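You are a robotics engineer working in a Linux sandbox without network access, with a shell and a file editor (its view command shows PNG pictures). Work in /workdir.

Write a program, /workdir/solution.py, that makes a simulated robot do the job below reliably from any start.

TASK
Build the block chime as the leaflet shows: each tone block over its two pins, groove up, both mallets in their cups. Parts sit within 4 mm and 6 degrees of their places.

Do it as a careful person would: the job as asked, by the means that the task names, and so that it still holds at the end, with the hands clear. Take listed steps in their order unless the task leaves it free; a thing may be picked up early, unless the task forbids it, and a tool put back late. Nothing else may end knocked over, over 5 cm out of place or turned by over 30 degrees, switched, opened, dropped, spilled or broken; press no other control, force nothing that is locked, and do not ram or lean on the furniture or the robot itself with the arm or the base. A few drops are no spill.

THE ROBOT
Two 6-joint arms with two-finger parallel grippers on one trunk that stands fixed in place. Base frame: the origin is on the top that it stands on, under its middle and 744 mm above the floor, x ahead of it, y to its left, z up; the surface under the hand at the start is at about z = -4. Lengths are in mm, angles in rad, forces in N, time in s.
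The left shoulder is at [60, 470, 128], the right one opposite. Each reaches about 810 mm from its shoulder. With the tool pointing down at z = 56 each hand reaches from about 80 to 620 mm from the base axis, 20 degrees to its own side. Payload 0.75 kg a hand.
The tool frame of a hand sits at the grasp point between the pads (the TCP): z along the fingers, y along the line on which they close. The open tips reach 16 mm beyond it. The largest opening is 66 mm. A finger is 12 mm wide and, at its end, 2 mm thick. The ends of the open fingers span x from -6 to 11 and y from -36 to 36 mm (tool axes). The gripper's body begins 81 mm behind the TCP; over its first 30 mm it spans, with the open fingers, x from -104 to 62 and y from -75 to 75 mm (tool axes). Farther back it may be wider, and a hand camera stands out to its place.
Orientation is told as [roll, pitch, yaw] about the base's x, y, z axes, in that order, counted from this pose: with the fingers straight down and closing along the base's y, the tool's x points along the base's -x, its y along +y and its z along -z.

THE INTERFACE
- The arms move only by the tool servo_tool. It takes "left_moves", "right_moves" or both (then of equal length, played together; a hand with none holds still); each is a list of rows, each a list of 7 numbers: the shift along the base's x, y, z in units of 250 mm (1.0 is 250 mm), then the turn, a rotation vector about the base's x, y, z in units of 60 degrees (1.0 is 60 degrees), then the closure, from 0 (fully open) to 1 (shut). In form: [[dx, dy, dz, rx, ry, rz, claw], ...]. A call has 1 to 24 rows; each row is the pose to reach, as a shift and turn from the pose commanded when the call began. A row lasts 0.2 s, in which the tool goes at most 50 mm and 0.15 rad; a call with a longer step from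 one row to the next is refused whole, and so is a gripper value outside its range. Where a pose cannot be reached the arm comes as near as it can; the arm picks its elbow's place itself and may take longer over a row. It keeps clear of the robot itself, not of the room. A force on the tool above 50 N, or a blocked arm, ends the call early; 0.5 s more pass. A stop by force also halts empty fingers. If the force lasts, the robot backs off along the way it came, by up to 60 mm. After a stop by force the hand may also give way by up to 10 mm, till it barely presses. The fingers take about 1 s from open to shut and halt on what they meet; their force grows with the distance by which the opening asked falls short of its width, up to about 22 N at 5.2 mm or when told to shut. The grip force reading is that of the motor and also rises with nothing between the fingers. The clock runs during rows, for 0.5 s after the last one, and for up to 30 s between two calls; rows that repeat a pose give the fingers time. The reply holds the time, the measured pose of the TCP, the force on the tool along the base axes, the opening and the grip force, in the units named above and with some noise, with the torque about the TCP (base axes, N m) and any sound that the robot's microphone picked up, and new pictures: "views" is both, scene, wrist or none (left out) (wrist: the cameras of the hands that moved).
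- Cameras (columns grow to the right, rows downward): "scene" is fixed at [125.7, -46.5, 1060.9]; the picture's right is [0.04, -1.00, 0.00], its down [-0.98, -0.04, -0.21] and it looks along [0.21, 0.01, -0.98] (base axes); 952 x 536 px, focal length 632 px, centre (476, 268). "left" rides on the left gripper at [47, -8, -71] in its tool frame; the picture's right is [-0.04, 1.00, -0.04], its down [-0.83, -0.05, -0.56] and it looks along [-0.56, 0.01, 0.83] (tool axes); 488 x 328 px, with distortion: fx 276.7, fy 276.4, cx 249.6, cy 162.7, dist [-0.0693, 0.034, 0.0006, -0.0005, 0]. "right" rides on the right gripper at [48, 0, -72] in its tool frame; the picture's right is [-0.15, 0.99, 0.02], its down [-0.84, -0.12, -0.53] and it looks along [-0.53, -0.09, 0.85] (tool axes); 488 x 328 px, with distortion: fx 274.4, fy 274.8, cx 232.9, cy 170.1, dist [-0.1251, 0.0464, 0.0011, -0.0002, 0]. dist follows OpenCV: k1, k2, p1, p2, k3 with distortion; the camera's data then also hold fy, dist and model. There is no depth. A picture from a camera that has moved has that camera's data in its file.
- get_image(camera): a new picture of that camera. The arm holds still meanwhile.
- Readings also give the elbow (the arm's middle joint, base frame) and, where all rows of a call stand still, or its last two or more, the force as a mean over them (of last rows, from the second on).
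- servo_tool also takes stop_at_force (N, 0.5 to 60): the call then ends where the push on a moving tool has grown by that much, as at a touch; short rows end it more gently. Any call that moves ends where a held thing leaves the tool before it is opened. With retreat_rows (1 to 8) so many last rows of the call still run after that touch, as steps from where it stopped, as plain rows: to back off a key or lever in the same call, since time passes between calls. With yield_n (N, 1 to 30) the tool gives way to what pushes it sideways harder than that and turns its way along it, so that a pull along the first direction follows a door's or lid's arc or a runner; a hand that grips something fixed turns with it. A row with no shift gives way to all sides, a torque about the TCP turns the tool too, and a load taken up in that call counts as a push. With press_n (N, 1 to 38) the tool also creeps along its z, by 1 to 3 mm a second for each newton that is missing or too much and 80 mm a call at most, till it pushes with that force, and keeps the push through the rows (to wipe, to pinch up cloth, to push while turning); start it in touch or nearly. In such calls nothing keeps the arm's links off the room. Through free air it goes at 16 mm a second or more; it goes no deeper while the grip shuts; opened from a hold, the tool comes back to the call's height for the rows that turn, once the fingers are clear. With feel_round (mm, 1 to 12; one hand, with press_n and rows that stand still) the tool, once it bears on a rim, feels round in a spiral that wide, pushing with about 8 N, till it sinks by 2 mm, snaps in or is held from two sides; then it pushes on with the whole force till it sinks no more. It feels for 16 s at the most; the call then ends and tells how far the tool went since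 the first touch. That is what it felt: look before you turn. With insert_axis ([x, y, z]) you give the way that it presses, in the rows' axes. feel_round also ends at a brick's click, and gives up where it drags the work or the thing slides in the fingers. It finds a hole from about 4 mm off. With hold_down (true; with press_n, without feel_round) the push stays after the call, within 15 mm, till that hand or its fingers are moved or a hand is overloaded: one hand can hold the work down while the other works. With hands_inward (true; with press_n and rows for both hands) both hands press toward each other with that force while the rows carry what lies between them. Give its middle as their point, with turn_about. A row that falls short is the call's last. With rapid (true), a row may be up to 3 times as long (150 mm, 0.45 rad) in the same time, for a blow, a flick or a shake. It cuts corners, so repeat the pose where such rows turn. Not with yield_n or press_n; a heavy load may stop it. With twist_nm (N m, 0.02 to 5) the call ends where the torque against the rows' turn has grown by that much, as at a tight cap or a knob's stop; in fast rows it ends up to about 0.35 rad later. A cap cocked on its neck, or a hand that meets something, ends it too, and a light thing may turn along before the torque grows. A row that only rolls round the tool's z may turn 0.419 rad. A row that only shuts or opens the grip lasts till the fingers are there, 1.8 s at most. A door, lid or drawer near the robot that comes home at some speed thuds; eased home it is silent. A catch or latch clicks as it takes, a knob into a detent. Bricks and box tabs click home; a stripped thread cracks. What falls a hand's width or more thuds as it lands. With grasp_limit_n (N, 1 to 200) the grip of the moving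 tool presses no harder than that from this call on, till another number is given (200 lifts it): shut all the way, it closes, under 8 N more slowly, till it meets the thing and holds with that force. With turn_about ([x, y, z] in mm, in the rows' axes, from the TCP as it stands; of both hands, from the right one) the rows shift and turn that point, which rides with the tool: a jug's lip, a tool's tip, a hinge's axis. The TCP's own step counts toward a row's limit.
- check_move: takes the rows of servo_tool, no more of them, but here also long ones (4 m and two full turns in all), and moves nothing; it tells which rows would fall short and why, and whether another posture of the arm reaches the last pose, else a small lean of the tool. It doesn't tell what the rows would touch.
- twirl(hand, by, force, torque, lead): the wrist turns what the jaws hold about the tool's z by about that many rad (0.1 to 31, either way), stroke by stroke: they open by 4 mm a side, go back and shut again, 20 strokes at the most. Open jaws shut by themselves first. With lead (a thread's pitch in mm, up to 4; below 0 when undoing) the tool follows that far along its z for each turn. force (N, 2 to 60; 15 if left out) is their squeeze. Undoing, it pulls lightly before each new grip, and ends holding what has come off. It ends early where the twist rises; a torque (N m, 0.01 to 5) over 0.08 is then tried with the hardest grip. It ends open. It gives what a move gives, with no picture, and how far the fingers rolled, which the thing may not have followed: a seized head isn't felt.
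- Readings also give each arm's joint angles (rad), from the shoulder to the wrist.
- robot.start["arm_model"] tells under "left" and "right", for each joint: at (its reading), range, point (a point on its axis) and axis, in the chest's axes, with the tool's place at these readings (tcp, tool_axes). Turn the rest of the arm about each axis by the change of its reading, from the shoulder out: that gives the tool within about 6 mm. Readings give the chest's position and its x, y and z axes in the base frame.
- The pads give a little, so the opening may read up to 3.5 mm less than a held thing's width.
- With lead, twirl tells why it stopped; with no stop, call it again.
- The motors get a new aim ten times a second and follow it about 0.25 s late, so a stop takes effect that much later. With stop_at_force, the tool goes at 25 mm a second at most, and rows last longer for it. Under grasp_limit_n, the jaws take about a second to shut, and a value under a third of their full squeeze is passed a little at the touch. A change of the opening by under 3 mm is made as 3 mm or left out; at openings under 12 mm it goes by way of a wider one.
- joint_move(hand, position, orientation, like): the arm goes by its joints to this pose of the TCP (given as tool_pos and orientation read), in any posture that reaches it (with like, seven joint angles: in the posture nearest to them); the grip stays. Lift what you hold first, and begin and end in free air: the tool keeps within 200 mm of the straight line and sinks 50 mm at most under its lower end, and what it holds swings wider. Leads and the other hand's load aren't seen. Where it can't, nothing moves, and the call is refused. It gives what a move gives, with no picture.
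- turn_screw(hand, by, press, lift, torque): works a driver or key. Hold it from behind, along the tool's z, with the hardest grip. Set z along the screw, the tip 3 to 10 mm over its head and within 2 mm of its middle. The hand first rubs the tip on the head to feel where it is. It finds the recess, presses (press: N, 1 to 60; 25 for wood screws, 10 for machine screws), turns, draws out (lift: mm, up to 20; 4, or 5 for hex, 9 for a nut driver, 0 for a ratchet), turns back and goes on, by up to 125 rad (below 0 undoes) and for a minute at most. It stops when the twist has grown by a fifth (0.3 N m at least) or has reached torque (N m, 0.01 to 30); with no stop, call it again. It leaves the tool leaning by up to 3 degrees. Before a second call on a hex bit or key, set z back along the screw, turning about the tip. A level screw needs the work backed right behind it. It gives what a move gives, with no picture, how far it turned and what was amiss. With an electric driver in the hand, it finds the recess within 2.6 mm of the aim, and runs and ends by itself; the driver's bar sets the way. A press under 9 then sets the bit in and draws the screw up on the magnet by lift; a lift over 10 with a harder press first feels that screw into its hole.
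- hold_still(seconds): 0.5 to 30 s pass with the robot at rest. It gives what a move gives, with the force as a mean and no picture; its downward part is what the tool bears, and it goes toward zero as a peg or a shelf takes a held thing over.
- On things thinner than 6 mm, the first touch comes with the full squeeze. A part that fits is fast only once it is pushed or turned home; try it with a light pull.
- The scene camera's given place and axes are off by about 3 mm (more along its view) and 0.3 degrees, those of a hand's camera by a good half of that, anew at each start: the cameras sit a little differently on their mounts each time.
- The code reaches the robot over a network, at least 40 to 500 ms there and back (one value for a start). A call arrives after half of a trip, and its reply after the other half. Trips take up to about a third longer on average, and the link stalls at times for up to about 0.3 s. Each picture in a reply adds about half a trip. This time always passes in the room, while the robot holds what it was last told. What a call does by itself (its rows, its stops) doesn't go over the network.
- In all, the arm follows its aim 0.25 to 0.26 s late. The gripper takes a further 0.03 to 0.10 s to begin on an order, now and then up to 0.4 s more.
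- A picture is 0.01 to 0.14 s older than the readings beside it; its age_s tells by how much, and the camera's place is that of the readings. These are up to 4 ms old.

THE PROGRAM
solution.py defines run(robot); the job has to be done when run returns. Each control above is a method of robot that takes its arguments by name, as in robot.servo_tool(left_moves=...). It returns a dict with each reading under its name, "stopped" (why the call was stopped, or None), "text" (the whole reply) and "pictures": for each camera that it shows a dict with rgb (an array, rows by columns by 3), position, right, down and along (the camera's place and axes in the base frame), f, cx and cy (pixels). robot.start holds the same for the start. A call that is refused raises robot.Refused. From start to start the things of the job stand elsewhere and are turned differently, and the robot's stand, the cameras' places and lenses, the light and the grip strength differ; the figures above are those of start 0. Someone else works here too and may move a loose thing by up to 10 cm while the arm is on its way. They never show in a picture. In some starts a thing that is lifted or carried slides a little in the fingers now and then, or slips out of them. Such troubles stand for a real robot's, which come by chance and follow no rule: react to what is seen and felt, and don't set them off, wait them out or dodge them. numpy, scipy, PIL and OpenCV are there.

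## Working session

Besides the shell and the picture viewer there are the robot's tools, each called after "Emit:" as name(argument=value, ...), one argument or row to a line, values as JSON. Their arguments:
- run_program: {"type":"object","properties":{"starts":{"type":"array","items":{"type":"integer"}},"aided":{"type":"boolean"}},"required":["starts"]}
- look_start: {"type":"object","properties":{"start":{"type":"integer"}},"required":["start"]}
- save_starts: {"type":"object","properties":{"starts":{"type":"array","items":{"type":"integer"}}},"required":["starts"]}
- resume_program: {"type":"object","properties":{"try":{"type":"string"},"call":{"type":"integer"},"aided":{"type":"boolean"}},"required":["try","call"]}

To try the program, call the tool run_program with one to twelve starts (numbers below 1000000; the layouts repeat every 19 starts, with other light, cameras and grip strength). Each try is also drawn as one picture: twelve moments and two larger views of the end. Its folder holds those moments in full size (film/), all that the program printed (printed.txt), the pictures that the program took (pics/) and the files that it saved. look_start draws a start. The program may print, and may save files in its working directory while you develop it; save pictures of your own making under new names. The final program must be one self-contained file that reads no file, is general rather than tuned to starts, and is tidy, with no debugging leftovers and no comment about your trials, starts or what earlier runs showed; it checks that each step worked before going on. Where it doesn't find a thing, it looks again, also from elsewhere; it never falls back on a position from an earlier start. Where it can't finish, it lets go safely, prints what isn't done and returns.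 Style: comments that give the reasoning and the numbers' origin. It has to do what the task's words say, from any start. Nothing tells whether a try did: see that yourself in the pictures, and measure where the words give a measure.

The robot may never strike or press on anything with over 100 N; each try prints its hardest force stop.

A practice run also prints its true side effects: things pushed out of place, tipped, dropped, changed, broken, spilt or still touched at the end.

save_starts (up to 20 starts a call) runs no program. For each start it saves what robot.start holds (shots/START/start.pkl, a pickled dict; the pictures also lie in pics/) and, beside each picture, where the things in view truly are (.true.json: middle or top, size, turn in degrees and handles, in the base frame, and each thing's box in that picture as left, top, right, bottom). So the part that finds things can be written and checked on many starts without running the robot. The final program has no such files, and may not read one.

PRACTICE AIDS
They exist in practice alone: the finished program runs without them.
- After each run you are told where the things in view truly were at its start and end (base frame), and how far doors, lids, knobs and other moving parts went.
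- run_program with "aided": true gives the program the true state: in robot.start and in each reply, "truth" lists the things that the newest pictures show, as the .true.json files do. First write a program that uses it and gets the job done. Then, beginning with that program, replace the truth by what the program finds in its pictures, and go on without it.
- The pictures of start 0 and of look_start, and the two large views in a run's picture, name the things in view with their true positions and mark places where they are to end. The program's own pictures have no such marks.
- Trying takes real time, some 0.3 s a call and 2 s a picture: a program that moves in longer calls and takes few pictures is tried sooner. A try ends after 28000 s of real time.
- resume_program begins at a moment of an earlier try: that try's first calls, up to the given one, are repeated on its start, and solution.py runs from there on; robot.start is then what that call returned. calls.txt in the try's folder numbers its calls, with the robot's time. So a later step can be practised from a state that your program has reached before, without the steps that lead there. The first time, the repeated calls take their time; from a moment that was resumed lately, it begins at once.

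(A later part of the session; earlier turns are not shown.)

```bash
cd /workdir && ls && wc -l src/*.py && cat src/d_job.py
```

```text
build.py
calls.py
dev.py
dev_old.py
e1.py
e2.py
e3.py
ed.py
final.py
geo.py
kin.py
lg
lib0.py
mk_b.py
mont.py
o1.txt
o1b.txt
o2.txt
o2b.txt
old
pics
plot.py
rep
replay.py
runs
s_drop.py
s_tmp.py
scenes.py
shots
solution.py
src
start0
t1.py
t2.py
t3.py
t4.py
t5.py
t_b.py
t_b2.py
t_ball.py
t_c.py
t_cam.py
t_end.py
t_f.py
t_find.py
t_h.py
t_h2.py
t_h3.py
t_h4.py
t_h5.py
t_h6.py
t_h7.py
t_l.py
t_lean.py
t_m.py
t_mid.py
t_mv.py
t_plan.py
t_play.py
t_seek.py
t_true.py
v
viz.py
x_env.py
zoom.py
   302 src/a_parts.py
   553 src/b_see.py
   260 src/c_arm.py
   819 src/d_job.py
    67 src/z_dbg.py
  2001 total
# ----------------------------------------------------------------------------- the job

CRUISE = 200.0      # height of an empty hand on long ways: over the mallets (155 mm at most)
CARRY = 75.0        # height of a carried part's foot: just over the pins of the built chime
HANDOVER = shift(300, 0, 180)       # in free air, midway between the arms
MOST_STEPS = 36     # ten parts, and room for setbacks

Plan = namedtuple("Plan", "cost arm part grasp width opening goal")
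NO_PLAN = Plan(np.inf, *[None] * 6)


class Builder:
    def __init__(self, robot):
        self.robot, self.world = robot, World()
        self.arms = [Arm(robot, side, self.world) for side in ("right", "left")]
        self.robot_boxes = [(shift(z=40), np.array([55, 55, 40])),      # the mast and its foot
                            (shift(z=300), np.array([30, 30, 300]))]
        self.robot_boxes += [(shift(*arm.shoulder[:2], 80), np.array([50, 50, 80]))
                             for arm in self.arms]
        self.leaflets = []
        self.doubted = set()        # parts whose place no hand's picture bears out just now
        self.disturbed = set()      # parts that may have come to lie in any way
        self.snags = []             # places where a finger met something unforeseen
        self.attempts = []          # the parts worked on, once for each attempt
        # Each search of the whole table is shifted and turned against the one before.
        self.sweeps = itertools.cycle([(0, 0.0), (60, 0.8), (-60, -0.8)])

    # ---- where things belong

    def point(self, part, x, y, z):
        return apply(self.world.value[part], np.array([x, y, z]) * self.world.scale)

    def seats(self, part):
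        """The poses in which such a part is in place."""
        if isinstance(part, Rail):
            return [spanning(*[self.point(BASE, *c, BOARD_TOP) for c in pair]) for pair in DOWELS]
        if isinstance(part, Mallet):
            return [shift(*self.point(BASE, *c, BOARD_TOP + STICK_LENGTH)) for c in CUPS]
        # The rails have play on their dowels, so a block goes by where their pins really are.
        pins = [self.point(rail, *c, FELT_TOP) for rail in RAILS for c in PINS
                if rail in self.world.known]
        ends = [self.point(BASE, 40 * part.index - 115, y, BOARD_TOP + FELT_TOP)
                for y in part.feet[:, 0]]
        ends = [next((pin for pin in pins if norm(pin - end) < 5), end) for end in ends]
        return [spanning(*ends)]

    def sits_in(self, part, seat):
        """Whether the part was last seen there, well within the task's 4 mm and 6 degrees."""
        if part not in self.world.known:
            return False
        pose, feet = self.world.value[part], part.feet * self.world.scale
        if isinstance(part, Mallet):
            # A ball that stays over the cup has its stick in it.  Leaning by all the cup's play
            # takes the mallet's middle about 4 mm off, so it is then set in anew, up to thrice.
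            miss, lean = offset(pose, seat), 5 if self.attempts.count(part) < 4 else 12
            return norm(miss[:2]) < lean and abs(miss[2]) < 5
        miss = min(norm(apply(pose, feet) - apply(seat, feet[::way]), axis=1).max()
                   for way in (1, -1))
        return miss < 3 and pose[2, 2] > np.cos(6 * DEG)

    def chime(self):
        """The base and the parts that sit in their places on it."""
        if BASE not in self.world.known:
            return []
        return [BASE] + [part for part in PARTS[1:]
                         if any(self.sits_in(part, seat) for seat in self.seats(part))]

    def open_places(self):
        """The places still to fill, in the leaflet's order: the parts that would do, and the
        number of the seat.  Of two like seats the far one comes first, to work back from it."""
        places, chime = [], self.chime()
        for group in [RAILS] + [[block] for block in BLOCKS] + [MALLETS]:
            seats = self.seats(group[0])
            for i in np.argsort([-norm(seat[:3, 3] - self.arms[0].shoulder) for seat in seats]):
                if not any(self.sits_in(part, seats[i]) for part in group):
                    places.append(([part for part in group if part not in chime], i))
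        return places

    # ---- moving about

    def boxes(self, parts):
        scale = self.world.scale
        return [(self.world.value[part] @ shift(*np.multiply(middle, scale)),
                 np.multiply(half, scale)) for part in parts for middle, half in part.boxes]

    def other(self, arm):
        return self.arms[1 - self.arms.index(arm)]

    def obstacles(self, arm, but):
        """What an arm must keep clear of.  The other hand makes way unless it holds a part."""
        others = [part for part in self.world.known if part is not but]
        hand = self.other(arm).boxes() if self.other(arm).part else []
        return self.robot_boxes + self.leaflets + self.boxes(others) + hand

    def hull(self, arm):
        """Points on the hand and on what it holds, in the tool's frame."""
        points = [GRIPPER, *finger_points(max(arm.gap, arm.opening))]
        if arm.part:
            points += [apply(arm.hold, skin(*box) * self.world.scale) for box in arm.part.boxes]
        return np.vstack(points)

    def ways(self, arm, goal):
        """Paths to a pose: first the lowest and shortest that keep well clear of everything
        known, then the tighter ones."""
        start, hull, boxes = arm.pose(), self.hull(arm), self.obstacles(arm, arm.part)
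        ends = [(pose[:2, 3], clearance(apply(pose, hull), boxes)) for pose in (start, goal)]

        def spare_room(pose):
            # 12 mm are wanted, or less close to an end that is itself in a tight spot.
            wanted = min(12, *[room - 1 + 0.05 * norm(pose[:2, 3] - at) for at, room in ends])
            return clearance(apply(pose, hull), boxes) - wanted

        def routes():
            floor = max(start[2, 3], goal[2, 3])
            if norm(offset(goal, start)[:2]) < 120:
                yield [goal]
            else:
                hanging = goal[2, 3] - apply(goal, hull)[:, 2].min()
                floor = max(floor, CARRY + hanging if arm.part else CRUISE)
            for rise, detour in itertools.product((0, 25, 60, 100, 150), (0, -50, 50, -100, 100)):
                up, over = (arm.drawn_in(shift(z=floor + rise - pose[2, 3]) @ pose, 0.45)
                            for pose in (start, goal))
                crossing = arm.swing(up, over)
                middle = [shift(x=detour) @ crossing[len(crossing) // 2]] if detour else []
                yield [up, *middle, over, goal]

        tight = []
        for corners in routes():
            path = []
            for a, b in zip([start] + corners, corners):    # a pause keeps each corner square
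                path += [arm.drawn_in(pose) for pose in arm.swing(a, b) + [b]]
            room = min(map(spare_room, path))
            DBG.routes[id(path)] = 'room', room, 'ends', ends[0][1], ends[1][1], len(corners), corners[0][2, 3]  #DBG
            if room >= 0:
                yield path
            else:
                tight.append((round(-room), path))
        yield from (path for _, path in sorted(tight, key=lambda entry: entry[0]))

    def travel(self, arm, *goals):
        """Go to the first of these poses that the arm can get to."""
        for goal in goals:
            for path in itertools.islice(self.ways(arm, goal), 3):
                if arm.allows(path):
                    DBG.log('  travel', arm.side, DBG.P(goal @ DOWN), *DBG.routes[id(path)])  #DBG
                    return arm.follow(path)
        raise Setback(f"the {arm.side} arm found no way")

    def stand_off(self, arm, pose, back, up):
        """Go above and behind a tool pose, from where the camera sees what is at that pose."""
        hull, boxes = self.hull(arm), self.obstacles(arm, arm.part)
        behind = pose[:2, 0] / norm(pose[:2, 0])
        options = [arm.drawn_in(shift(*behind * distance) @ withdrawn(pose, up + rise), 0.45)
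                   for rise in (0, 30, 60, 100) for distance in dict.fromkeys([back, back / 2, 0])]
        self.travel(arm, *sorted(options, key=lambda option: (
            not arm.reaches(option), -clearance(apply(option, hull), boxes, 14))))

    def park(self, arm):
        """High up on the arm's own side, out of the other arm's way and the scene camera's."""
        spot = shift(330, 500, 280) if arm.side == "left" else shift(280, -680, 280) @ turn(z=-0.7)
        if norm(offset(spot @ DOWN, arm.pose())[:3]) > 30:
            arm.spread_fingers()
            self.travel(arm, spot @ DOWN)

    def make_way_for(self, arm):
        self.park(self.other(arm))

    # ---- looking

    def look(self, arm):
        """Take a picture with a hand and learn from it, also how its load sits in the fingers.
        Gives the picture and the parts that it bears out."""
        world, picture = self.world, arm.picture()
        world.shake()
        DBG.snap(self)  #DBG
        if arm.part:
            self.find_in_hand(arm, picture)
        chime = [part for part in self.chime() if part is not arm.part]
        sightings = world.observe(picture, chime)
        if arm.part:
            DBG.old = arm.hold  #DBG
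            arm.hold = (world.value[arm.side, "mount"] @ inv(world.camera(picture))
                        @ world.value[arm.part])
        DBG.look(self, arm, picture, sightings)  #DBG
        seen = {part for part, sighting in sightings.items() if sighting.confirmed}
        # Far, slanting views are too poor to cast doubt on anything.
        near = {part: sighting for part, sighting in sightings.items()
                if norm(offset(world.value[part], world.camera(picture))[:3]) < 420}
        self.doubted |= {part for part, sighting in near.items() if sighting.refuted}
        if sum(0.4 * near[part].count - near[part].hits for part in chime if part in near) > 2:
            self.doubted.add(BASE)
        self.doubted -= seen
        if BLOCKS[0] in chime:      # the rails are in shadow then, but the blocks vouch for them
            self.doubted -= set(RAILS)
        return picture, seen

    def find_in_hand(self, arm, picture):
        """The pads fix the load sideways, but it may slide or swivel between them, and a bar
        that is held askew may turn flat to them."""
        world, part, tool = self.world, arm.part, arm.pose()
        sigma = spread((3, 1, 3), 2 if part in MALLETS else (0.5 + 30 * abs(arm.hold[1, 2]), 2, 1))
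        # A stick's end is easily taken for a cup's rim, so several swivels are weighed.  Half
        # of a mallet's 55 edges must show, since those of the ball say nothing of the stick.
        swivels, least = ((0, -2, 2, -4, 4), 28) if part in MALLETS else ((0,), 15)

        def weigh(hold):
            """Whether the picture shows the load in that hold, how well, and if at both ends."""
            world.suppose(picture, part, tool @ hold, sigma, tool)
            step, _, sightings = world.match(picture, [part])
            value, sighting = world.stepped(step, world.rows), sightings[part]
            merit = sighting.evidence
            if part in MALLETS:
                pose = inv(world.camera(picture, value)) @ value[part]
                merit -= 30 * picture.stick_unevenness(pose, world.scale)
            DBG.last = sighting  #DBG
            return sighting.hits >= least and sighting.share >= 0.6, merit, sighting.fits

        holds = [nudge(arm.hold, spread(0, (0, swivel, 0))) for swivel in swivels]
        shown, _, at_both_ends = weigh(max(holds, key=weigh))
        if not (shown and at_both_ends):
            DBG.log('   in hand?', DBG.S(DBG.last))  #DBG
            shown = weigh(max([arm.hold, *slipped(part, arm.hold)], key=weigh))[0]
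            DBG.log('   in hand:', DBG.S(DBG.last))  #DBG
        if not shown:
            world.suppose(picture, part, tool @ arm.hold, sigma, tool)
            raise Setback(f"the {part.name} is not seen in the fingers")

    def scene(self):
        return Picture("scene", self.robot.get_image(camera="scene")["pictures"]["scene"])

    def overview(self):
        """A scene picture, with the empty hands out of the way."""
        for arm in self.arms:
            if not arm.part:
                self.park(arm)
        return self.scene()

    def missing(self, parts):
        return [part for part in parts if part in self.doubted or part not in self.world.known]

    def seek_afresh(self, part):
        """Have the next survey search for a part, beginning at its last place."""
        self.world.forget(part)
        self.doubted.add(part)

    def guesses(self, picture, part):
        """Where the picture may show a part: near its last place, or wherever it looks like it."""
        world = self.world
        if part in world.known and picture.camera != "scene":
            yield world.value[part], spread((6, 6, 3), 2)
        pinned = part not in MALLETS and part in self.chime()
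        yield from likely_poses(picture, world.camera(picture), part, world.scale,
                                part in self.disturbed and not pinned, world.value[part])

    def seek(self, picture, parts):
        """Search a picture for those of the parts that are missing.  Gives leads, each a part
        and a spot: what the picture shows only in part, or only from the distant scene camera."""
        world, chime, leads = self.world, self.chime(), []
        accounted_for = set(world.known) - self.doubted

        def search(part, guesses, along=()):
            group = [part, *along]
            taken = self.boxes(accounted_for.difference(group))
            found, spots = world.search(picture, part, guesses, taken, along)
            leads.extend((BASE if along else part, spot) for spot in spots)
            if found:
                accounted_for.update(group)
                self.doubted.difference_update(group)
                if picture.camera == "scene":
                    self.doubted.update(group)
                    world.loosen_together(group, 2, 1)

        if BASE in self.missing(parts) and len(chime) > 1:
            # The board is partly covered, so go by the bar that was put on last.
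            top = [part for part in chime if part not in MALLETS][-1]
            places = likely_places(picture, world.camera(picture), top,
< truncated lines 349-595 >
        else:
            raise Setback(f"the {part.name} is not seen clearly enough to take it")

        tool = world.value[part] @ grasp
        self.settle(arm, withdrawn(tool, 20), [(-30, 0, FINGERTIP), (30, 0, FINGERTIP)], 1.2)
        self.disturbed.add(part)
        for height in (7, 0):
            if not arm.lower(withdrawn(tool, height)):
                self.snags.append(tool[:3, 3])
                raise Setback(f"a finger met something beside the {part.name}")
        arm.grip(0)
        if not arm.grips(plan.width):
            raise Setback(f"the fingers did not close on the {part.name}")
        arm.part, arm.source, arm.width = part, world.value[part], plan.width
        arm.hold = inv(arm.pose()) @ arm.source
        DBG.log('  gap', arm.gap, plan.width)  #DBG
        if giver.part:
            arm.source = plan.goal
            self.release(giver)
            self.park(giver)
        arm.move(shift(z=part.depth * world.scale + 10) @ tool)
        # A stick's end cannot be told from its dark holder, and a bar's side has no marks.
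        if part not in MALLETS and abs(roll_of(goal)) < 45:
            self.look(arm)
        return plan.goal

    def release(self, arm):
        """Open just enough not to push a neighbour, and rise clear."""
        part, tool = arm.part, arm.pose()
        arm.part = None
        sideways = 6 if part in MALLETS else 1.5        # a mallet comes to lean in its cup
        self.world.loosen(part, spread((sideways, sideways, 2), 1))
        self.world.value[part] = tool @ arm.hold
        arm.grip(arm.gap + 8)
        arm.follow([arm.drawn_in(withdrawn(tool, height)) for height in (8, 16, 28, 45)])

    def check(self, arm, part, tool):
        """Look at a part that was let go at this tool pose."""
        arm.spread_fingers()
        self.doubted.add(part)
        if tool[2, 2] > -np.cos(33 * DEG):
            tool = levelled(tool)
        for back, up in ((20, 60), (70, 60)) if part in MALLETS else ((50, 110), (-10, 90)):
            self.stand_off(arm, tool, back, up)
            self.look(arm)

    def lay_down(self, arm, spot):
        """Set the held bar down in that pose."""
        part = arm.part
        self.travel(arm, shift(z=40) @ spot @ inv(arm.hold))
        with suppress(Setback):     # unseen, it goes down as it last sat in the fingers
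            self.look(arm)
        tool = spot @ inv(arm.hold)
        tool = shift(z=max(0, 2 - apply(tool, GRIPPER)[:, 2].min())) @ tool
        self.settle(arm, shift(z=20) @ tool, [(0, 0, 0)], 1.5)
        for height in (12, 5, -0.5):
            if not arm.lower(shift(z=height) @ tool):
                break       # it rests on something
        self.release(arm)
        self.check(arm, part, tool)

    def lay_mallet_down(self, arm, spots):
        """Set the stick's end on the table aslant, and lead the ball down in an arc about it;
        the ball turns between the pads."""
        length, boxes = STICK_LENGTH * self.world.scale, self.obstacles(arm, arm.part)
        grasp = turn(y=-30 * DEG) @ DOWN @ shift(*-arm.hold[:3, 3])
        slants = np.linspace(min(np.arccos((grasp @ arm.hold)[2, 2]), 84 * DEG), 84 * DEG, 16)
        arc = [shift(length * (0.5 - np.sin(slant)), 0, length * np.cos(slant) + 3) @ grasp
               for slant in slants]
        spot = min(spots, key=lambda at: self.awkwardness(arm, at @ arc[-1], 30, 130, boxes) // 4)
        self.travel(arm, shift(z=25) @ spot @ arc[0])
        arm.follow([spot @ pose for pose in arc], touching=True)
        self.seek_afresh(arm.part)
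        self.release(arm)

    def put_aside(self, arm):
        """Free a hand: its load goes back to where it lay, or else to a bare spot."""
        self.make_way_for(arm)
        part, boxes = arm.part, self.obstacles(arm, arm.part)
        bulk = apply(arm.source, np.vstack([skin(*box) for box in part.boxes]) * self.world.scale)
        if part not in MALLETS and bulk[:, 2].mean() < 20 and clearance(bulk, boxes) > 4:
            return self.lay_down(arm, arm.source)
        spots = [spot @ turn(z=way) for spot in self.free_spots(part, [arm]) for way in (0, np.pi)]
        if part in MALLETS:
            return self.lay_mallet_down(arm, spots)
        lie = resting(part, 90 * round(roll_of(DOWN @ arm.hold) / 90), self.world.scale)
        self.lay_down(arm, min(spots, key=lambda spot: self.awkwardness(
            arm, spot @ lie @ inv(arm.hold), arm.gap + 8, 30, boxes) // 4) @ lie)

    def turn_over(self, part):
        """Roll a fallen bar by a quarter turn: one hand holds it out, rolled about half of the
        way, and the other takes it by its other two faces and lays it down."""
        pose, scale = self.world.value[part], self.world.scale
        face = 90 if abs(roll_of(pose)) > 135 else 0        # the roll that it is to end with
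        offer = min((self.plan([arm], part, pose,
                               HANDOVER @ turn(z=way) @ resting(part, face + 46, scale))
                     for arm, way in zip(self.arms, (np.pi, 0))), key=lambda plan: plan.cost)
        if not offer.arm:
            raise Setback(f"no hand can turn the {part.name} over")
        giver, taker = offer.arm, self.other(offer.arm)
        self.calibrate(taker, BASE)
        spot = min((spot @ resting(part, face, scale) for spot in self.free_spots(part, self.arms)),
                   key=lambda spot: self.plan([taker], part, offer.goal, spot).cost // 4)
        DBG.log('TURN', part.name, giver.side, offer.cost, DBG.P(spot))  #DBG
        offered = self.pick(giver, part, offer.goal)
        self.travel(giver, offered @ inv(giver.hold))
        with suppress(Setback):     # the other hand will see for itself how it is held
            self.look(giver)
        self.lay_down(taker, self.pick(taker, part, spot))
        self.seek_afresh(part)      # only a search weighs one face against another

    def fit(self, arm, number, planned):
        """Lower the held part into its seat, and let go once it is seen to be in."""
        world, part = self.world, arm.part
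        depth, feet = part.depth * world.scale, part.feet * world.scale

        def seat():
            pose = self.seats(part)[number]
            angle = offset(planned, pose)[5]
            return pose @ turn(z=angle if part in MALLETS else np.pi * round(angle / np.pi))

        def tool(height):
            return shift(z=height) @ seat() @ inv(arm.hold)

        def look():
            """Where the part's feet are, counted from their seats."""
            self.look(arm)
            miss = apply(world.value[part], feet) - apply(seat(), feet)
            DBG.log('   feet', (miss - (0, 0, depth)).ravel())  #DBG
            return miss

        # The base may be moved while the hand is on its way.
        back, up = (-15, 30) if part in MALLETS else (0.85 * part.half[0], 55)
        for sure in (False, True):
            self.make_way_for(arm)
            self.stand_off(arm, tool(depth), back, up)
            look()
            if sure or BASE not in self.doubted:
                self.travel(arm, tool(depth + 14))
                look()
            if sure or BASE not in self.doubted:
                break
            self.survey([BASE])
            if self.missing([BASE]) or np.isinf(
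                    self.awkwardness(arm, tool(0), arm.gap + 8, depth, self.obstacles(arm, part))):
                raise Setback("the base has been moved")

        # If it does not go in where it seems right, feel round in steps of a pin's clearance.
        for aside in [(0, 0)] + list(itertools.product((0, 1.2, -1.2), repeat=2)):
            probe = shift(*seat()[:2, :2] @ aside)
            for _ in range(3):
                settled = self.settle(arm, probe @ tool(depth + 3), apply(arm.hold, feet),
                                      0.8 if part in MALLETS else 0.55)
                # So close to the cup, a stick's end would be mistaken for the bore's rim.
                if (settled if part in MALLETS
                        else norm(look()[:, :2] - probe[:2, 3], axis=1).max() < 0.8):
                    break
            # The arm gives way by 1 mm for 4 N, so this presses gently if it finds no hole.
            for heights in [(1, -1, -3, -6), (-8, -9.5)]:
                arm.follow([probe @ tool(depth + height) for height in heights], touching=True)
                DBG.log('  probe F', arm.force)  #DBG
                self.jostle(part)
                miss = look()
                entered = miss[:, 2].max() < depth - 3 and abs(miss[:, :2]).max() < 6
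                if entered or miss[:, 2].max() > depth - 0.5 or arm.force[2] > 11:
                    break       # it is plainly in, or plainly on the rim
            height = miss[:, 2].min()
            if entered:
                height = depth - 12 - arm.move(tool(depth - 12), touching=True)[2]
                if height < depth - 7.5:
                    break
            DBG.log('MISSED', part.name, entered)  #DBG
            arm.move(shift(z=14 + depth - height) @ arm.pose())
            look()
        else:
            raise Setback(f"the {part.name} does not go in")
        for height in np.arange(0, height - 1, 8)[::-1]:
            if arm.move(tool(height), touching=True)[2] < -4:
                break
        self.jostle(part)
        let_go = arm.pose()
        self.release(arm)
        self.check(arm, part, let_go)
        DBG.log('PLACED', part.name, DBG.P(world.value[part]), (apply(world.value[part], feet) - apply(seat(), feet)).ravel(), self.sits_in(part, seat()))  #DBG
        if self.missing([part]) or not self.sits_in(part, seat()):
            raise Setback(f"the {part.name} is not seen to sit true in its place")

    def jostle(self, part):
        """After a touch the base may have slid, and what sits on it have shifted in its play."""
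        chime = [other for other in self.chime() if other is not part]
        self.world.loosen_together(chime, 0.7, 0.2)
        for other in chime[1:]:
            self.world.loosen(other, spread((0.3, 0.3, 0.05), (0.1, 0.02, 0.15)))

    def install(self, parts, number):
        """Bring one of these parts to that seat, by way of the table if no one grasp will do."""
        world, goal = self.world, self.seats(parts[0])[number]
        # Of two like parts, one that is at the seat or lies astray may be in the other's way.
        parts = ([part for part in parts if norm(offset(goal, world.value[part])[:3]) < 25]
                 or [part for part in parts if part in self.disturbed] or parts)
        for part in parts:
            if part not in MALLETS and 25 < abs(roll_of(world.value[part])) < 155:
                self.tell_side(part)
        plan = min((self.plan(self.arms, part, world.value[part], goal) for part in parts),
                   key=lambda plan: plan.cost)
        part = plan.part or parts[0]
        self.attempts.append(part)
        if plan.cost > 15 and part not in MALLETS and abs(roll_of(world.value[part])) > 25:
            return self.turn_over(part)
        if plan.cost > (25 if part in MALLETS else 6):
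            for spot in self.free_spots(part, self.arms):
                if part in MALLETS:
                    spot = spot @ shift(STICK_LENGTH / 2, 0, BALL_RADIUS + 1) @ turn(y=90 * DEG)
                onward = self.plan(self.arms, part, spot, goal)
                if onward.cost < plan.cost - 2:
                    first = self.plan(self.arms, part, world.value[part], spot)
                    if first.arm:
                        DBG.log('RELAY', part.name, DBG.P(spot), plan.cost, first.cost, onward.cost)  #DBG
                        self.lay_down(first.arm, self.pick(first.arm, part, spot))
                        plan = onward
                        break
        if not plan.arm:
            raise Setback(f"no hand can bring the {part.name} to its place")
        self.fit(plan.arm, number, self.pick(plan.arm, part, goal))

    def back_off(self):
        """After a setback, open the empty hands and raise both."""
        for arm in self.arms:
            if arm.part and not arm.still_holds():      # it fell, from about here
                self.world.value[arm.part] = arm.pose() @ arm.hold
                self.seek_afresh(arm.part)
                arm.part = None
            with suppress(Setback):
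                if not arm.part:
                    arm.grip(max(arm.opening, arm.gap + 8))
                if arm.pose()[2, 3] < CRUISE:
                    arm.move(arm.drawn_in(shift(z=50) @ arm.pose()))

    def get_bearings(self):
        """Find the leaflets and the base.  The base gives the kit's scale, without which
        the blocks cannot be told apart by their lengths."""
        pictures = [Picture("scene", self.robot.start["pictures"]["scene"]), self.overview()]
        self.leaflets = find_leaflets(self.world, pictures)
        self.survey([BASE])
        if self.missing([BASE]):
            raise Setback("the base was not found")
        # One slanting view leaves a sheet's distance open; the hand's views settle it.
        pictures += self.calibrate(self.arms[0], BASE)
        self.leaflets = find_leaflets(self.world, pictures)

    def advance(self):
        """Fill the next open place.  False once a last look finds none."""
        for arm in self.arms:
            if arm.part:
                self.put_aside(arm)
        if not self.arms[0].calibrated:
            self.get_bearings()
        self.survey(PARTS)
        if self.missing([BASE]):
            raise Setback("the base was not found")
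        if not self.open_places():
            for yaw in (-0.7, 0.7):
                self.gaze(self.arms[0], self.world.value[BASE][:2, 3], yaw)
            self.survey(PARTS)
        parts, number = (self.open_places() + [([], None)])[0]
        self.disturbed.update(self.missing(PARTS))
        for part in self.missing(self.chime() + parts):
            raise Setback(f"the {part.name} was not found")
        if parts:
            self.install(parts, number)
        return bool(parts)

    def build(self):
        setbacks = []
        for _ in range(MOST_STEPS):
            try:
                if not self.advance():
                    break
            except (Setback, self.robot.Refused) as why:
                DBG.log('SETBACK', why)  #DBG
                print(f"Setback: {why}.")
                setbacks.append(str(why))
                self.back_off()
                if setbacks.count(str(why)) == 5:       # this trouble will not go away
                    break
        for arm in sorted(self.arms, key=lambda arm: not arm.part):
            with suppress(Setback, self.robot.Refused):
                if arm.part:
                    self.put_aside(arm)
                self.park(arm)
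        undone = [part.name for part in PARTS if part not in self.chime() or self.missing([part])]
        print(f"Not done: {', '.join(undone)}." if undone else "The chime is built.")


def run(robot):
    Builder(robot).build()
```

```bash
cd /workdir && sed -n 255,520p src/d_job.py
```

```text
    def seek(self, picture, parts):
        """Search a picture for those of the parts that are missing.  Gives leads, each a part
        and a spot: what the picture shows only in part, or only from the distant scene camera."""
        world, chime, leads = self.world, self.chime(), []
        accounted_for = set(world.known) - self.doubted

        def search(part, guesses, along=()):
            group = [part, *along]
            taken = self.boxes(accounted_for.difference(group))
            found, spots = world.search(picture, part, guesses, taken, along)
            leads.extend((BASE if along else part, spot) for spot in spots)
            if found:
                accounted_for.update(group)
                self.doubted.difference_update(group)
                if picture.camera == "scene":
                    self.doubted.update(group)
                    world.loosen_together(group, 2, 1)

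        if BASE in self.missing(parts) and len(chime) > 1:
            # The board is partly covered, so go by the bar that was put on last.
            top = [part for part in chime if part not in MALLETS][-1]
            places = likely_places(picture, world.camera(picture), top,
                                   shift(z=world.value[top][2, 3]), world.scale)
            search(top, [(pose @ turn(z=way), spread(4, 3))
                         for pose in [world.value[top]] + places for way in (0, np.pi)],
                   [part for part in chime if part is not top])
        for part in self.missing(parts):
            search(part, self.guesses(picture, part))
        # Kits differ by up to 8 percent, and a fit of the long board pulls in from about 4.
        for scale in (1.06, 0.94):
            if not world.known and not self.arms[0].calibrated:
                world.assume_scale(scale)
                search(BASE, self.guesses(picture, BASE))
                if not world.known:
                    world.assume_scale(1.0)
        return leads

    def gaze(self, arm, spot, yaw=0.0, lean=(0.0, 0.0)):
        """Look at a spot of the table.  The yaw counts from the arm's direction; a spot near
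        the shoulder is looked at more from the side."""
        self.make_way_for(arm)
        arm.spread_fingers()
        for more in (0, 1, -1, 2, -2):
            view = (shift(*spot[:2]) @ turn(z=bearing(spot[:2] - arm.shoulder[:2]) + yaw + more)
                    @ shift(-80) @ turn(*lean) @ shift(z=215) @ DOWN)
            if norm(view[:2, 3] - arm.shoulder[:2]) > 170 and abs(yaw + more) < 2.2:
                break
        self.stand_off(arm, view, 0, 0)
        return self.look(arm)[0]

    def calibrate(self, arm, part):
        """Views of one part from several sides show how far the arm's readings are off.
        Gives the pictures."""
        pictures = []
        if not arm.calibrated:
            for yaw, lean in [(0, (0, 0)), (-1.1, (0.3, 0)), (0, (0, -0.3)), (1.1, (-0.3, 0))]:
                pictures.append(self.gaze(arm, self.world.value[part][:2, 3], yaw, lean))
                self.seek(pictures[-1], [part])
            arm.calibrated = True
        return pictures

    def looker(self, spot):
        """The arm to look at a spot with: the right one, unless it is too far to the left."""
        return self.arms[int(norm(spot - self.arms[0].shoulder[:2]) > 700 and spot[1] > 0)]

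    def tell_side(self, bar):
        """From above, a bar on its side looks much the same either way round.  A slanting
        view across it shows where its groove or its pins are."""
        world, spot = self.world, self.world.value[bar][:2, 3]
        arm = self.looker(spot)
        yaw = (bearing(world.value[bar][:, 0]) - bearing(spot - arm.shoulder[:2])) % np.pi
        picture = self.gaze(arm, spot, yaw - np.pi / 2, (0, -0.3))

        def evidence(pose):
            world.suppose(picture, bar, pose, spread(2, 1))
            sighting = world.match(picture, [bar])[2][bar]
            DBG.log('   side', DBG.P(pose), DBG.S(sighting))  #DBG
            return sighting.evidence

        reverse = shift(z=2 * bar.half[2] * world.scale) @ turn(y=np.pi)
        world.value[bar] = max([world.value[bar], world.value[bar] @ reverse], key=evidence)

    def survey(self, parts):
        """Find those of the parts that are missing: where they were last seen, with the scene
        camera, and at last with the hands' cameras all over the table."""
        world, visited = self.world, []

        def look_round(spot, wanted, yaw=0.0):
            arm = self.looker(spot)
            if not self.missing([BASE]):
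                self.calibrate(arm, BASE)
            return self.seek(self.gaze(arm, spot, yaw), wanted)

        def follow_up(leads):
            while leads:
                part, spot = leads.pop()
                visits = sum(other is part and norm(spot - at) < 50 for other, at in visited)
                if self.missing([part]) and visits < 2:
                    visited.append((part, spot))
                    leads += look_round(spot, [part], 1.2 * visits)

        follow_up([(part, world.value[part][:2, 3]) for part in 2 * parts[::-1]
                   if part in self.doubted])
        for part in self.doubted - set(self.chime()):
            world.forget(part)
        if self.missing(parts):
            follow_up(2 * self.seek(self.overview(), parts)[::-1])
        if not self.missing(parts):
            return
        aside, yaw = next(self.sweeps)
        for y, x in itertools.product((-300, -470, -130, 40, 210), (330, 500, 170)):
            if self.missing(parts):
                follow_up(look_round(np.array([x, y + aside]), parts, yaw))
            if self.missing(parts):     # the arm may have hidden it from the scene camera before
                follow_up(self.seek(self.scene(), parts))

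    # ---- planning

    @staticmethod
    def ball_grasps(up, to_stand):
        """Ways to take a mallet whose frame has the vertical `up`: the cost, and the tool's
        pose in that frame.  To stand it in a cup, the camera must see the stick's end, as it
        does at leans of 0 to 8 degrees on one side of the ball and 52 to 70 on the other."""
        by_the_tips = DOWN @ shift(-1, 0, -10)      # for a ball that lies on the table
        if up[2] > 0.9:
            for yaw, lean, roll in itertools.product(range(0, 360, 30), (8, 0),
                                                     (0, -15, 15, -30, 30)):
                yield ((8 - lean + abs(roll)) / 8,
                       turn(z=yaw * DEG) @ turn(x=roll * DEG) @ turn(y=lean * DEG)
                       @ DOWN @ shift(-1, 0, -2.5 - abs(roll) / 8))
        elif to_stand:
            for lean, roll in itertools.product((60, 52, 70), (0, -12, 12)):
                yield ((abs(lean - 60) + abs(roll)) / 8,
                       turn(z=bearing(up) + roll * DEG) @ turn(y=lean * DEG) @ by_the_tips)
        else:
            for yaw, lean in itertools.product(range(0, 360, 15), (0, -15, 15, -30, 30)):
                grasp = turn(*tilt_to(up)) @ turn(z=yaw * DEG) @ turn(y=lean * DEG) @ by_the_tips
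                if abs(grasp[2, 1]) < 0.65:     # the stick must pass between the fingers
                    yield 10 * abs(grasp[2, 1]) + abs(lean) / 8, grasp

    def bar_grasps(self, part, face):
        """The same for a rail or block, from the face that is on top at that roll.  Leaning
        and rolling add reach, and like a grip off the middle they get round tall neighbours."""
        half = part.half * self.world.scale
        # Leaning far forward, the camera would lose sight of a block's far hole.  A rail is
        # taken midway between two pins.
        leans, places = (0, -10, 10, -18, 18, 25), (0, -0.34, 0.34, -0.68, 0.68)
        if part in BLOCKS:
            leans, places = (0, -10, 8, -18, -26, -36), places + (-0.88, 0.88)
        for way, lean, along, roll in itertools.product((0, np.pi), leans, places,
                                                        (0, -8, 8, -16, 16)):
            tips = 4 + abs(lean) / 10 + abs(roll) / 5       # their height over the bar's underside
            yield (abs(lean) / 8 + 10 * abs(along) + abs(roll) / 2,
                   shift(z=half[2]) @ turn(x=(roll - face) * DEG) @ turn(z=way)
                   @ shift(along * half[0], 0, tips - half[2])
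                   @ turn(y=lean * DEG) @ DOWN @ shift(z=-FINGERTIP))

    def awkwardness(self, arm, tool, gap, lift, boxes):
        """The cost of working at a tool pose; infinite where the hand cannot."""
        raised = shift(z=lift) @ tool
        if not (arm.reaches(tool) and arm.reaches(raised)):
            return np.inf
        fingers, gripper = apply(tool, finger_points(gap)), apply(tool, GRIPPER)
        body = min(clearance(np.vstack([gripper, *fingers[4:]]), boxes, 15), gripper[:, 2].min())
        tips = min(clearance(np.vstack(fingers[:4]), boxes, 3), fingers[..., 2].min())
        joints = arm.reading_for(raised)
        return (np.inf if body < 3 else (15 - body) / 2 + 2 * (3 - tips)
                + 8 * max(0, 0.55 - joints[2]) + 0.2 * abs(joints[5])
                + sum(8 for snag in self.snags if norm(snag - tool[:3, 3]) < 15))

    def crowding(self, arm, tool):
        """The further cost of a tool pose close to the robot's own body, which only the robot
        can judge: none with 5 mm to spare, infinite if it would not go there."""
        cost = 0
        for box in self.robot_boxes:
            if clearance(apply(tool, GRIPPER), [box], 70) < 70:
                towards = offset(box[0], tool)[:2]
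                if not arm.can_descend_to(tool):
                    return np.inf
                if not arm.can_descend_to(shift(*5 * towards / norm(towards)) @ tool):
                    cost = 8
        return cost

    def plan(self, arms, part, pose, goal):
        """The cheapest Plan for taking a part from a pose to a goal; NO_PLAN if there is none."""
        scale, obstacles = self.world.scale, {arm: self.obstacles(arm, part) for arm in arms}
        face = np.copysign(90 * round(roll_of(goal) / 90), roll_of(pose))
        width, lift = 2 * scale * part.half[2 if face % 180 else 1], part.depth * scale + 10
        goals = [goal @ turn(z=yaw * DEG) for yaw in range(0, 360, 20 if part in MALLETS else 180)]
        grasps = (self.ball_grasps(pose[2, :3], goal[2, 2] > 0.9) if part in MALLETS
                  else self.bar_grasps(part, face))
        best = NO_PLAN
        for (cost, grasp), arm in itertools.product(sorted(grasps, key=lambda way: way[0]), arms):
            if cost >= best.cost:
                break
            tool, boxes = pose @ grasp, obstacles[arm]
            cost, opening = min((cost + tight + self.awkwardness(arm, tool, gap, lift, boxes), gap)
                                for gap, tight in ((width + 14, 0), (width + 7, 1)))
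            if cost >= best.cost:
                continue
            costs = [cost + self.awkwardness(arm, g @ grasp, width + 7, lift, boxes) for g in goals]
            cost = min(costs) + (min(costs) < best.cost and self.crowding(arm, tool))
            if cost < best.cost:
                best = Plan(cost, arm, part, grasp, width, opening, goals[np.argmin(costs)])
        return best

    def free_spots(self, part, arms):
        """The best poses on bare table where these arms all reach a part."""
        picture = self.overview()
        view, shown, corner = picture.top_view(self.world.camera(picture), 0)
        view = cv2.GaussianBlur(view, (0, 0), 1)
        odd = view - np.median(view[shown], axis=0)
        rough = cv2.morphologyEx(view, cv2.MORPH_GRADIENT, np.ones((3, 3))).max(2) > 0.12
        cluttered = rough | ~shown | (abs(odd).max(2) > 0.45)
        room = skin((0, 0, 10), (max(part.half[0], 70) + 20, 40, 1), 6)
        boxes, spots = self.obstacles(arms[0], part), []
        for x, y, yaw in itertools.product(range(120, 440, 20), range(-360, 200, 20),
                                           range(12 if part in MALLETS else 6)):
            stretch = sum(max(0, abs(norm((x, y) - arm.shoulder[:2]) - 400) - 130) for arm in arms)
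            if stretch < 90:
                pose = shift(x, y) @ turn(z=yaw * np.pi / 6)
                points = apply(pose, room)
                cells = ((points[:, :2] - corner) / CELL).astype(int)
                column, row = cells.clip(0, np.array(shown.shape[::-1]) - 1).T
                near_mast = max(0, 220 - norm((x, y)))
                spots.append((300 * cluttered[row, column].mean() + stretch / 3 + near_mast / 5
                              - clearance(points, boxes, 20), pose))
        return [pose for _, pose in sorted(spots, key=lambda spot: spot[0])[:16]]

    # ---- handling

    def settle(self, arm, goal, probes, tolerance):
        """Repeat a short move till these points of the tool's frame are where they should be."""
        closest = np.inf
        for _ in range(6):
            miss = apply(goal, probes) - apply(arm.pose(), probes)
            if norm(miss[:, :2], axis=1).max() < tolerance and abs(miss[:, 2]).max() < 1.5:
                return True
            closest = min(closest, abs(miss).max())
            arm.move(goal)
        if closest > 6:
            raise Setback(f"the {arm.side} hand does not get where it is sent")
        return False

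    def pick(self, arm, part, goal):
        """Take hold of a part, where it lies or from the other hand, and lift it.  Gives the
        goal, turned to suit the grasp."""
        world, giver = self.world, self.other(arm)
        self.calibrate(arm, part)

        # It may be moved while the hand is on its way: look from afar, then from close by.
        for _ in range(4):
            if not giver.part:
                self.make_way_for(arm)
            plan = self.plan([arm], part, world.value[part], goal)
            if self.missing([part]) or not plan.arm:
                raise Setback(f"the {part.name} is not where the {arm.side} hand can take it")
            grasp = plan.grasp
            DBG.log('PICK', part.name, arm.side, DBG.P(world.value[part]), 'cost', plan[0], 'grasp', DBG.P(grasp @ DOWN), 'open', plan.opening)  #DBG
            arm.spread_fingers()
            self.stand_off(arm, world.value[part] @ grasp, 50, 40 if part in MALLETS else 120)
            if part in self.look(arm)[1]:
                arm.opening = plan.opening
                self.travel(arm, withdrawn(world.value[part] @ grasp, 32))
                if part in self.look(arm)[1]:
                    break
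```

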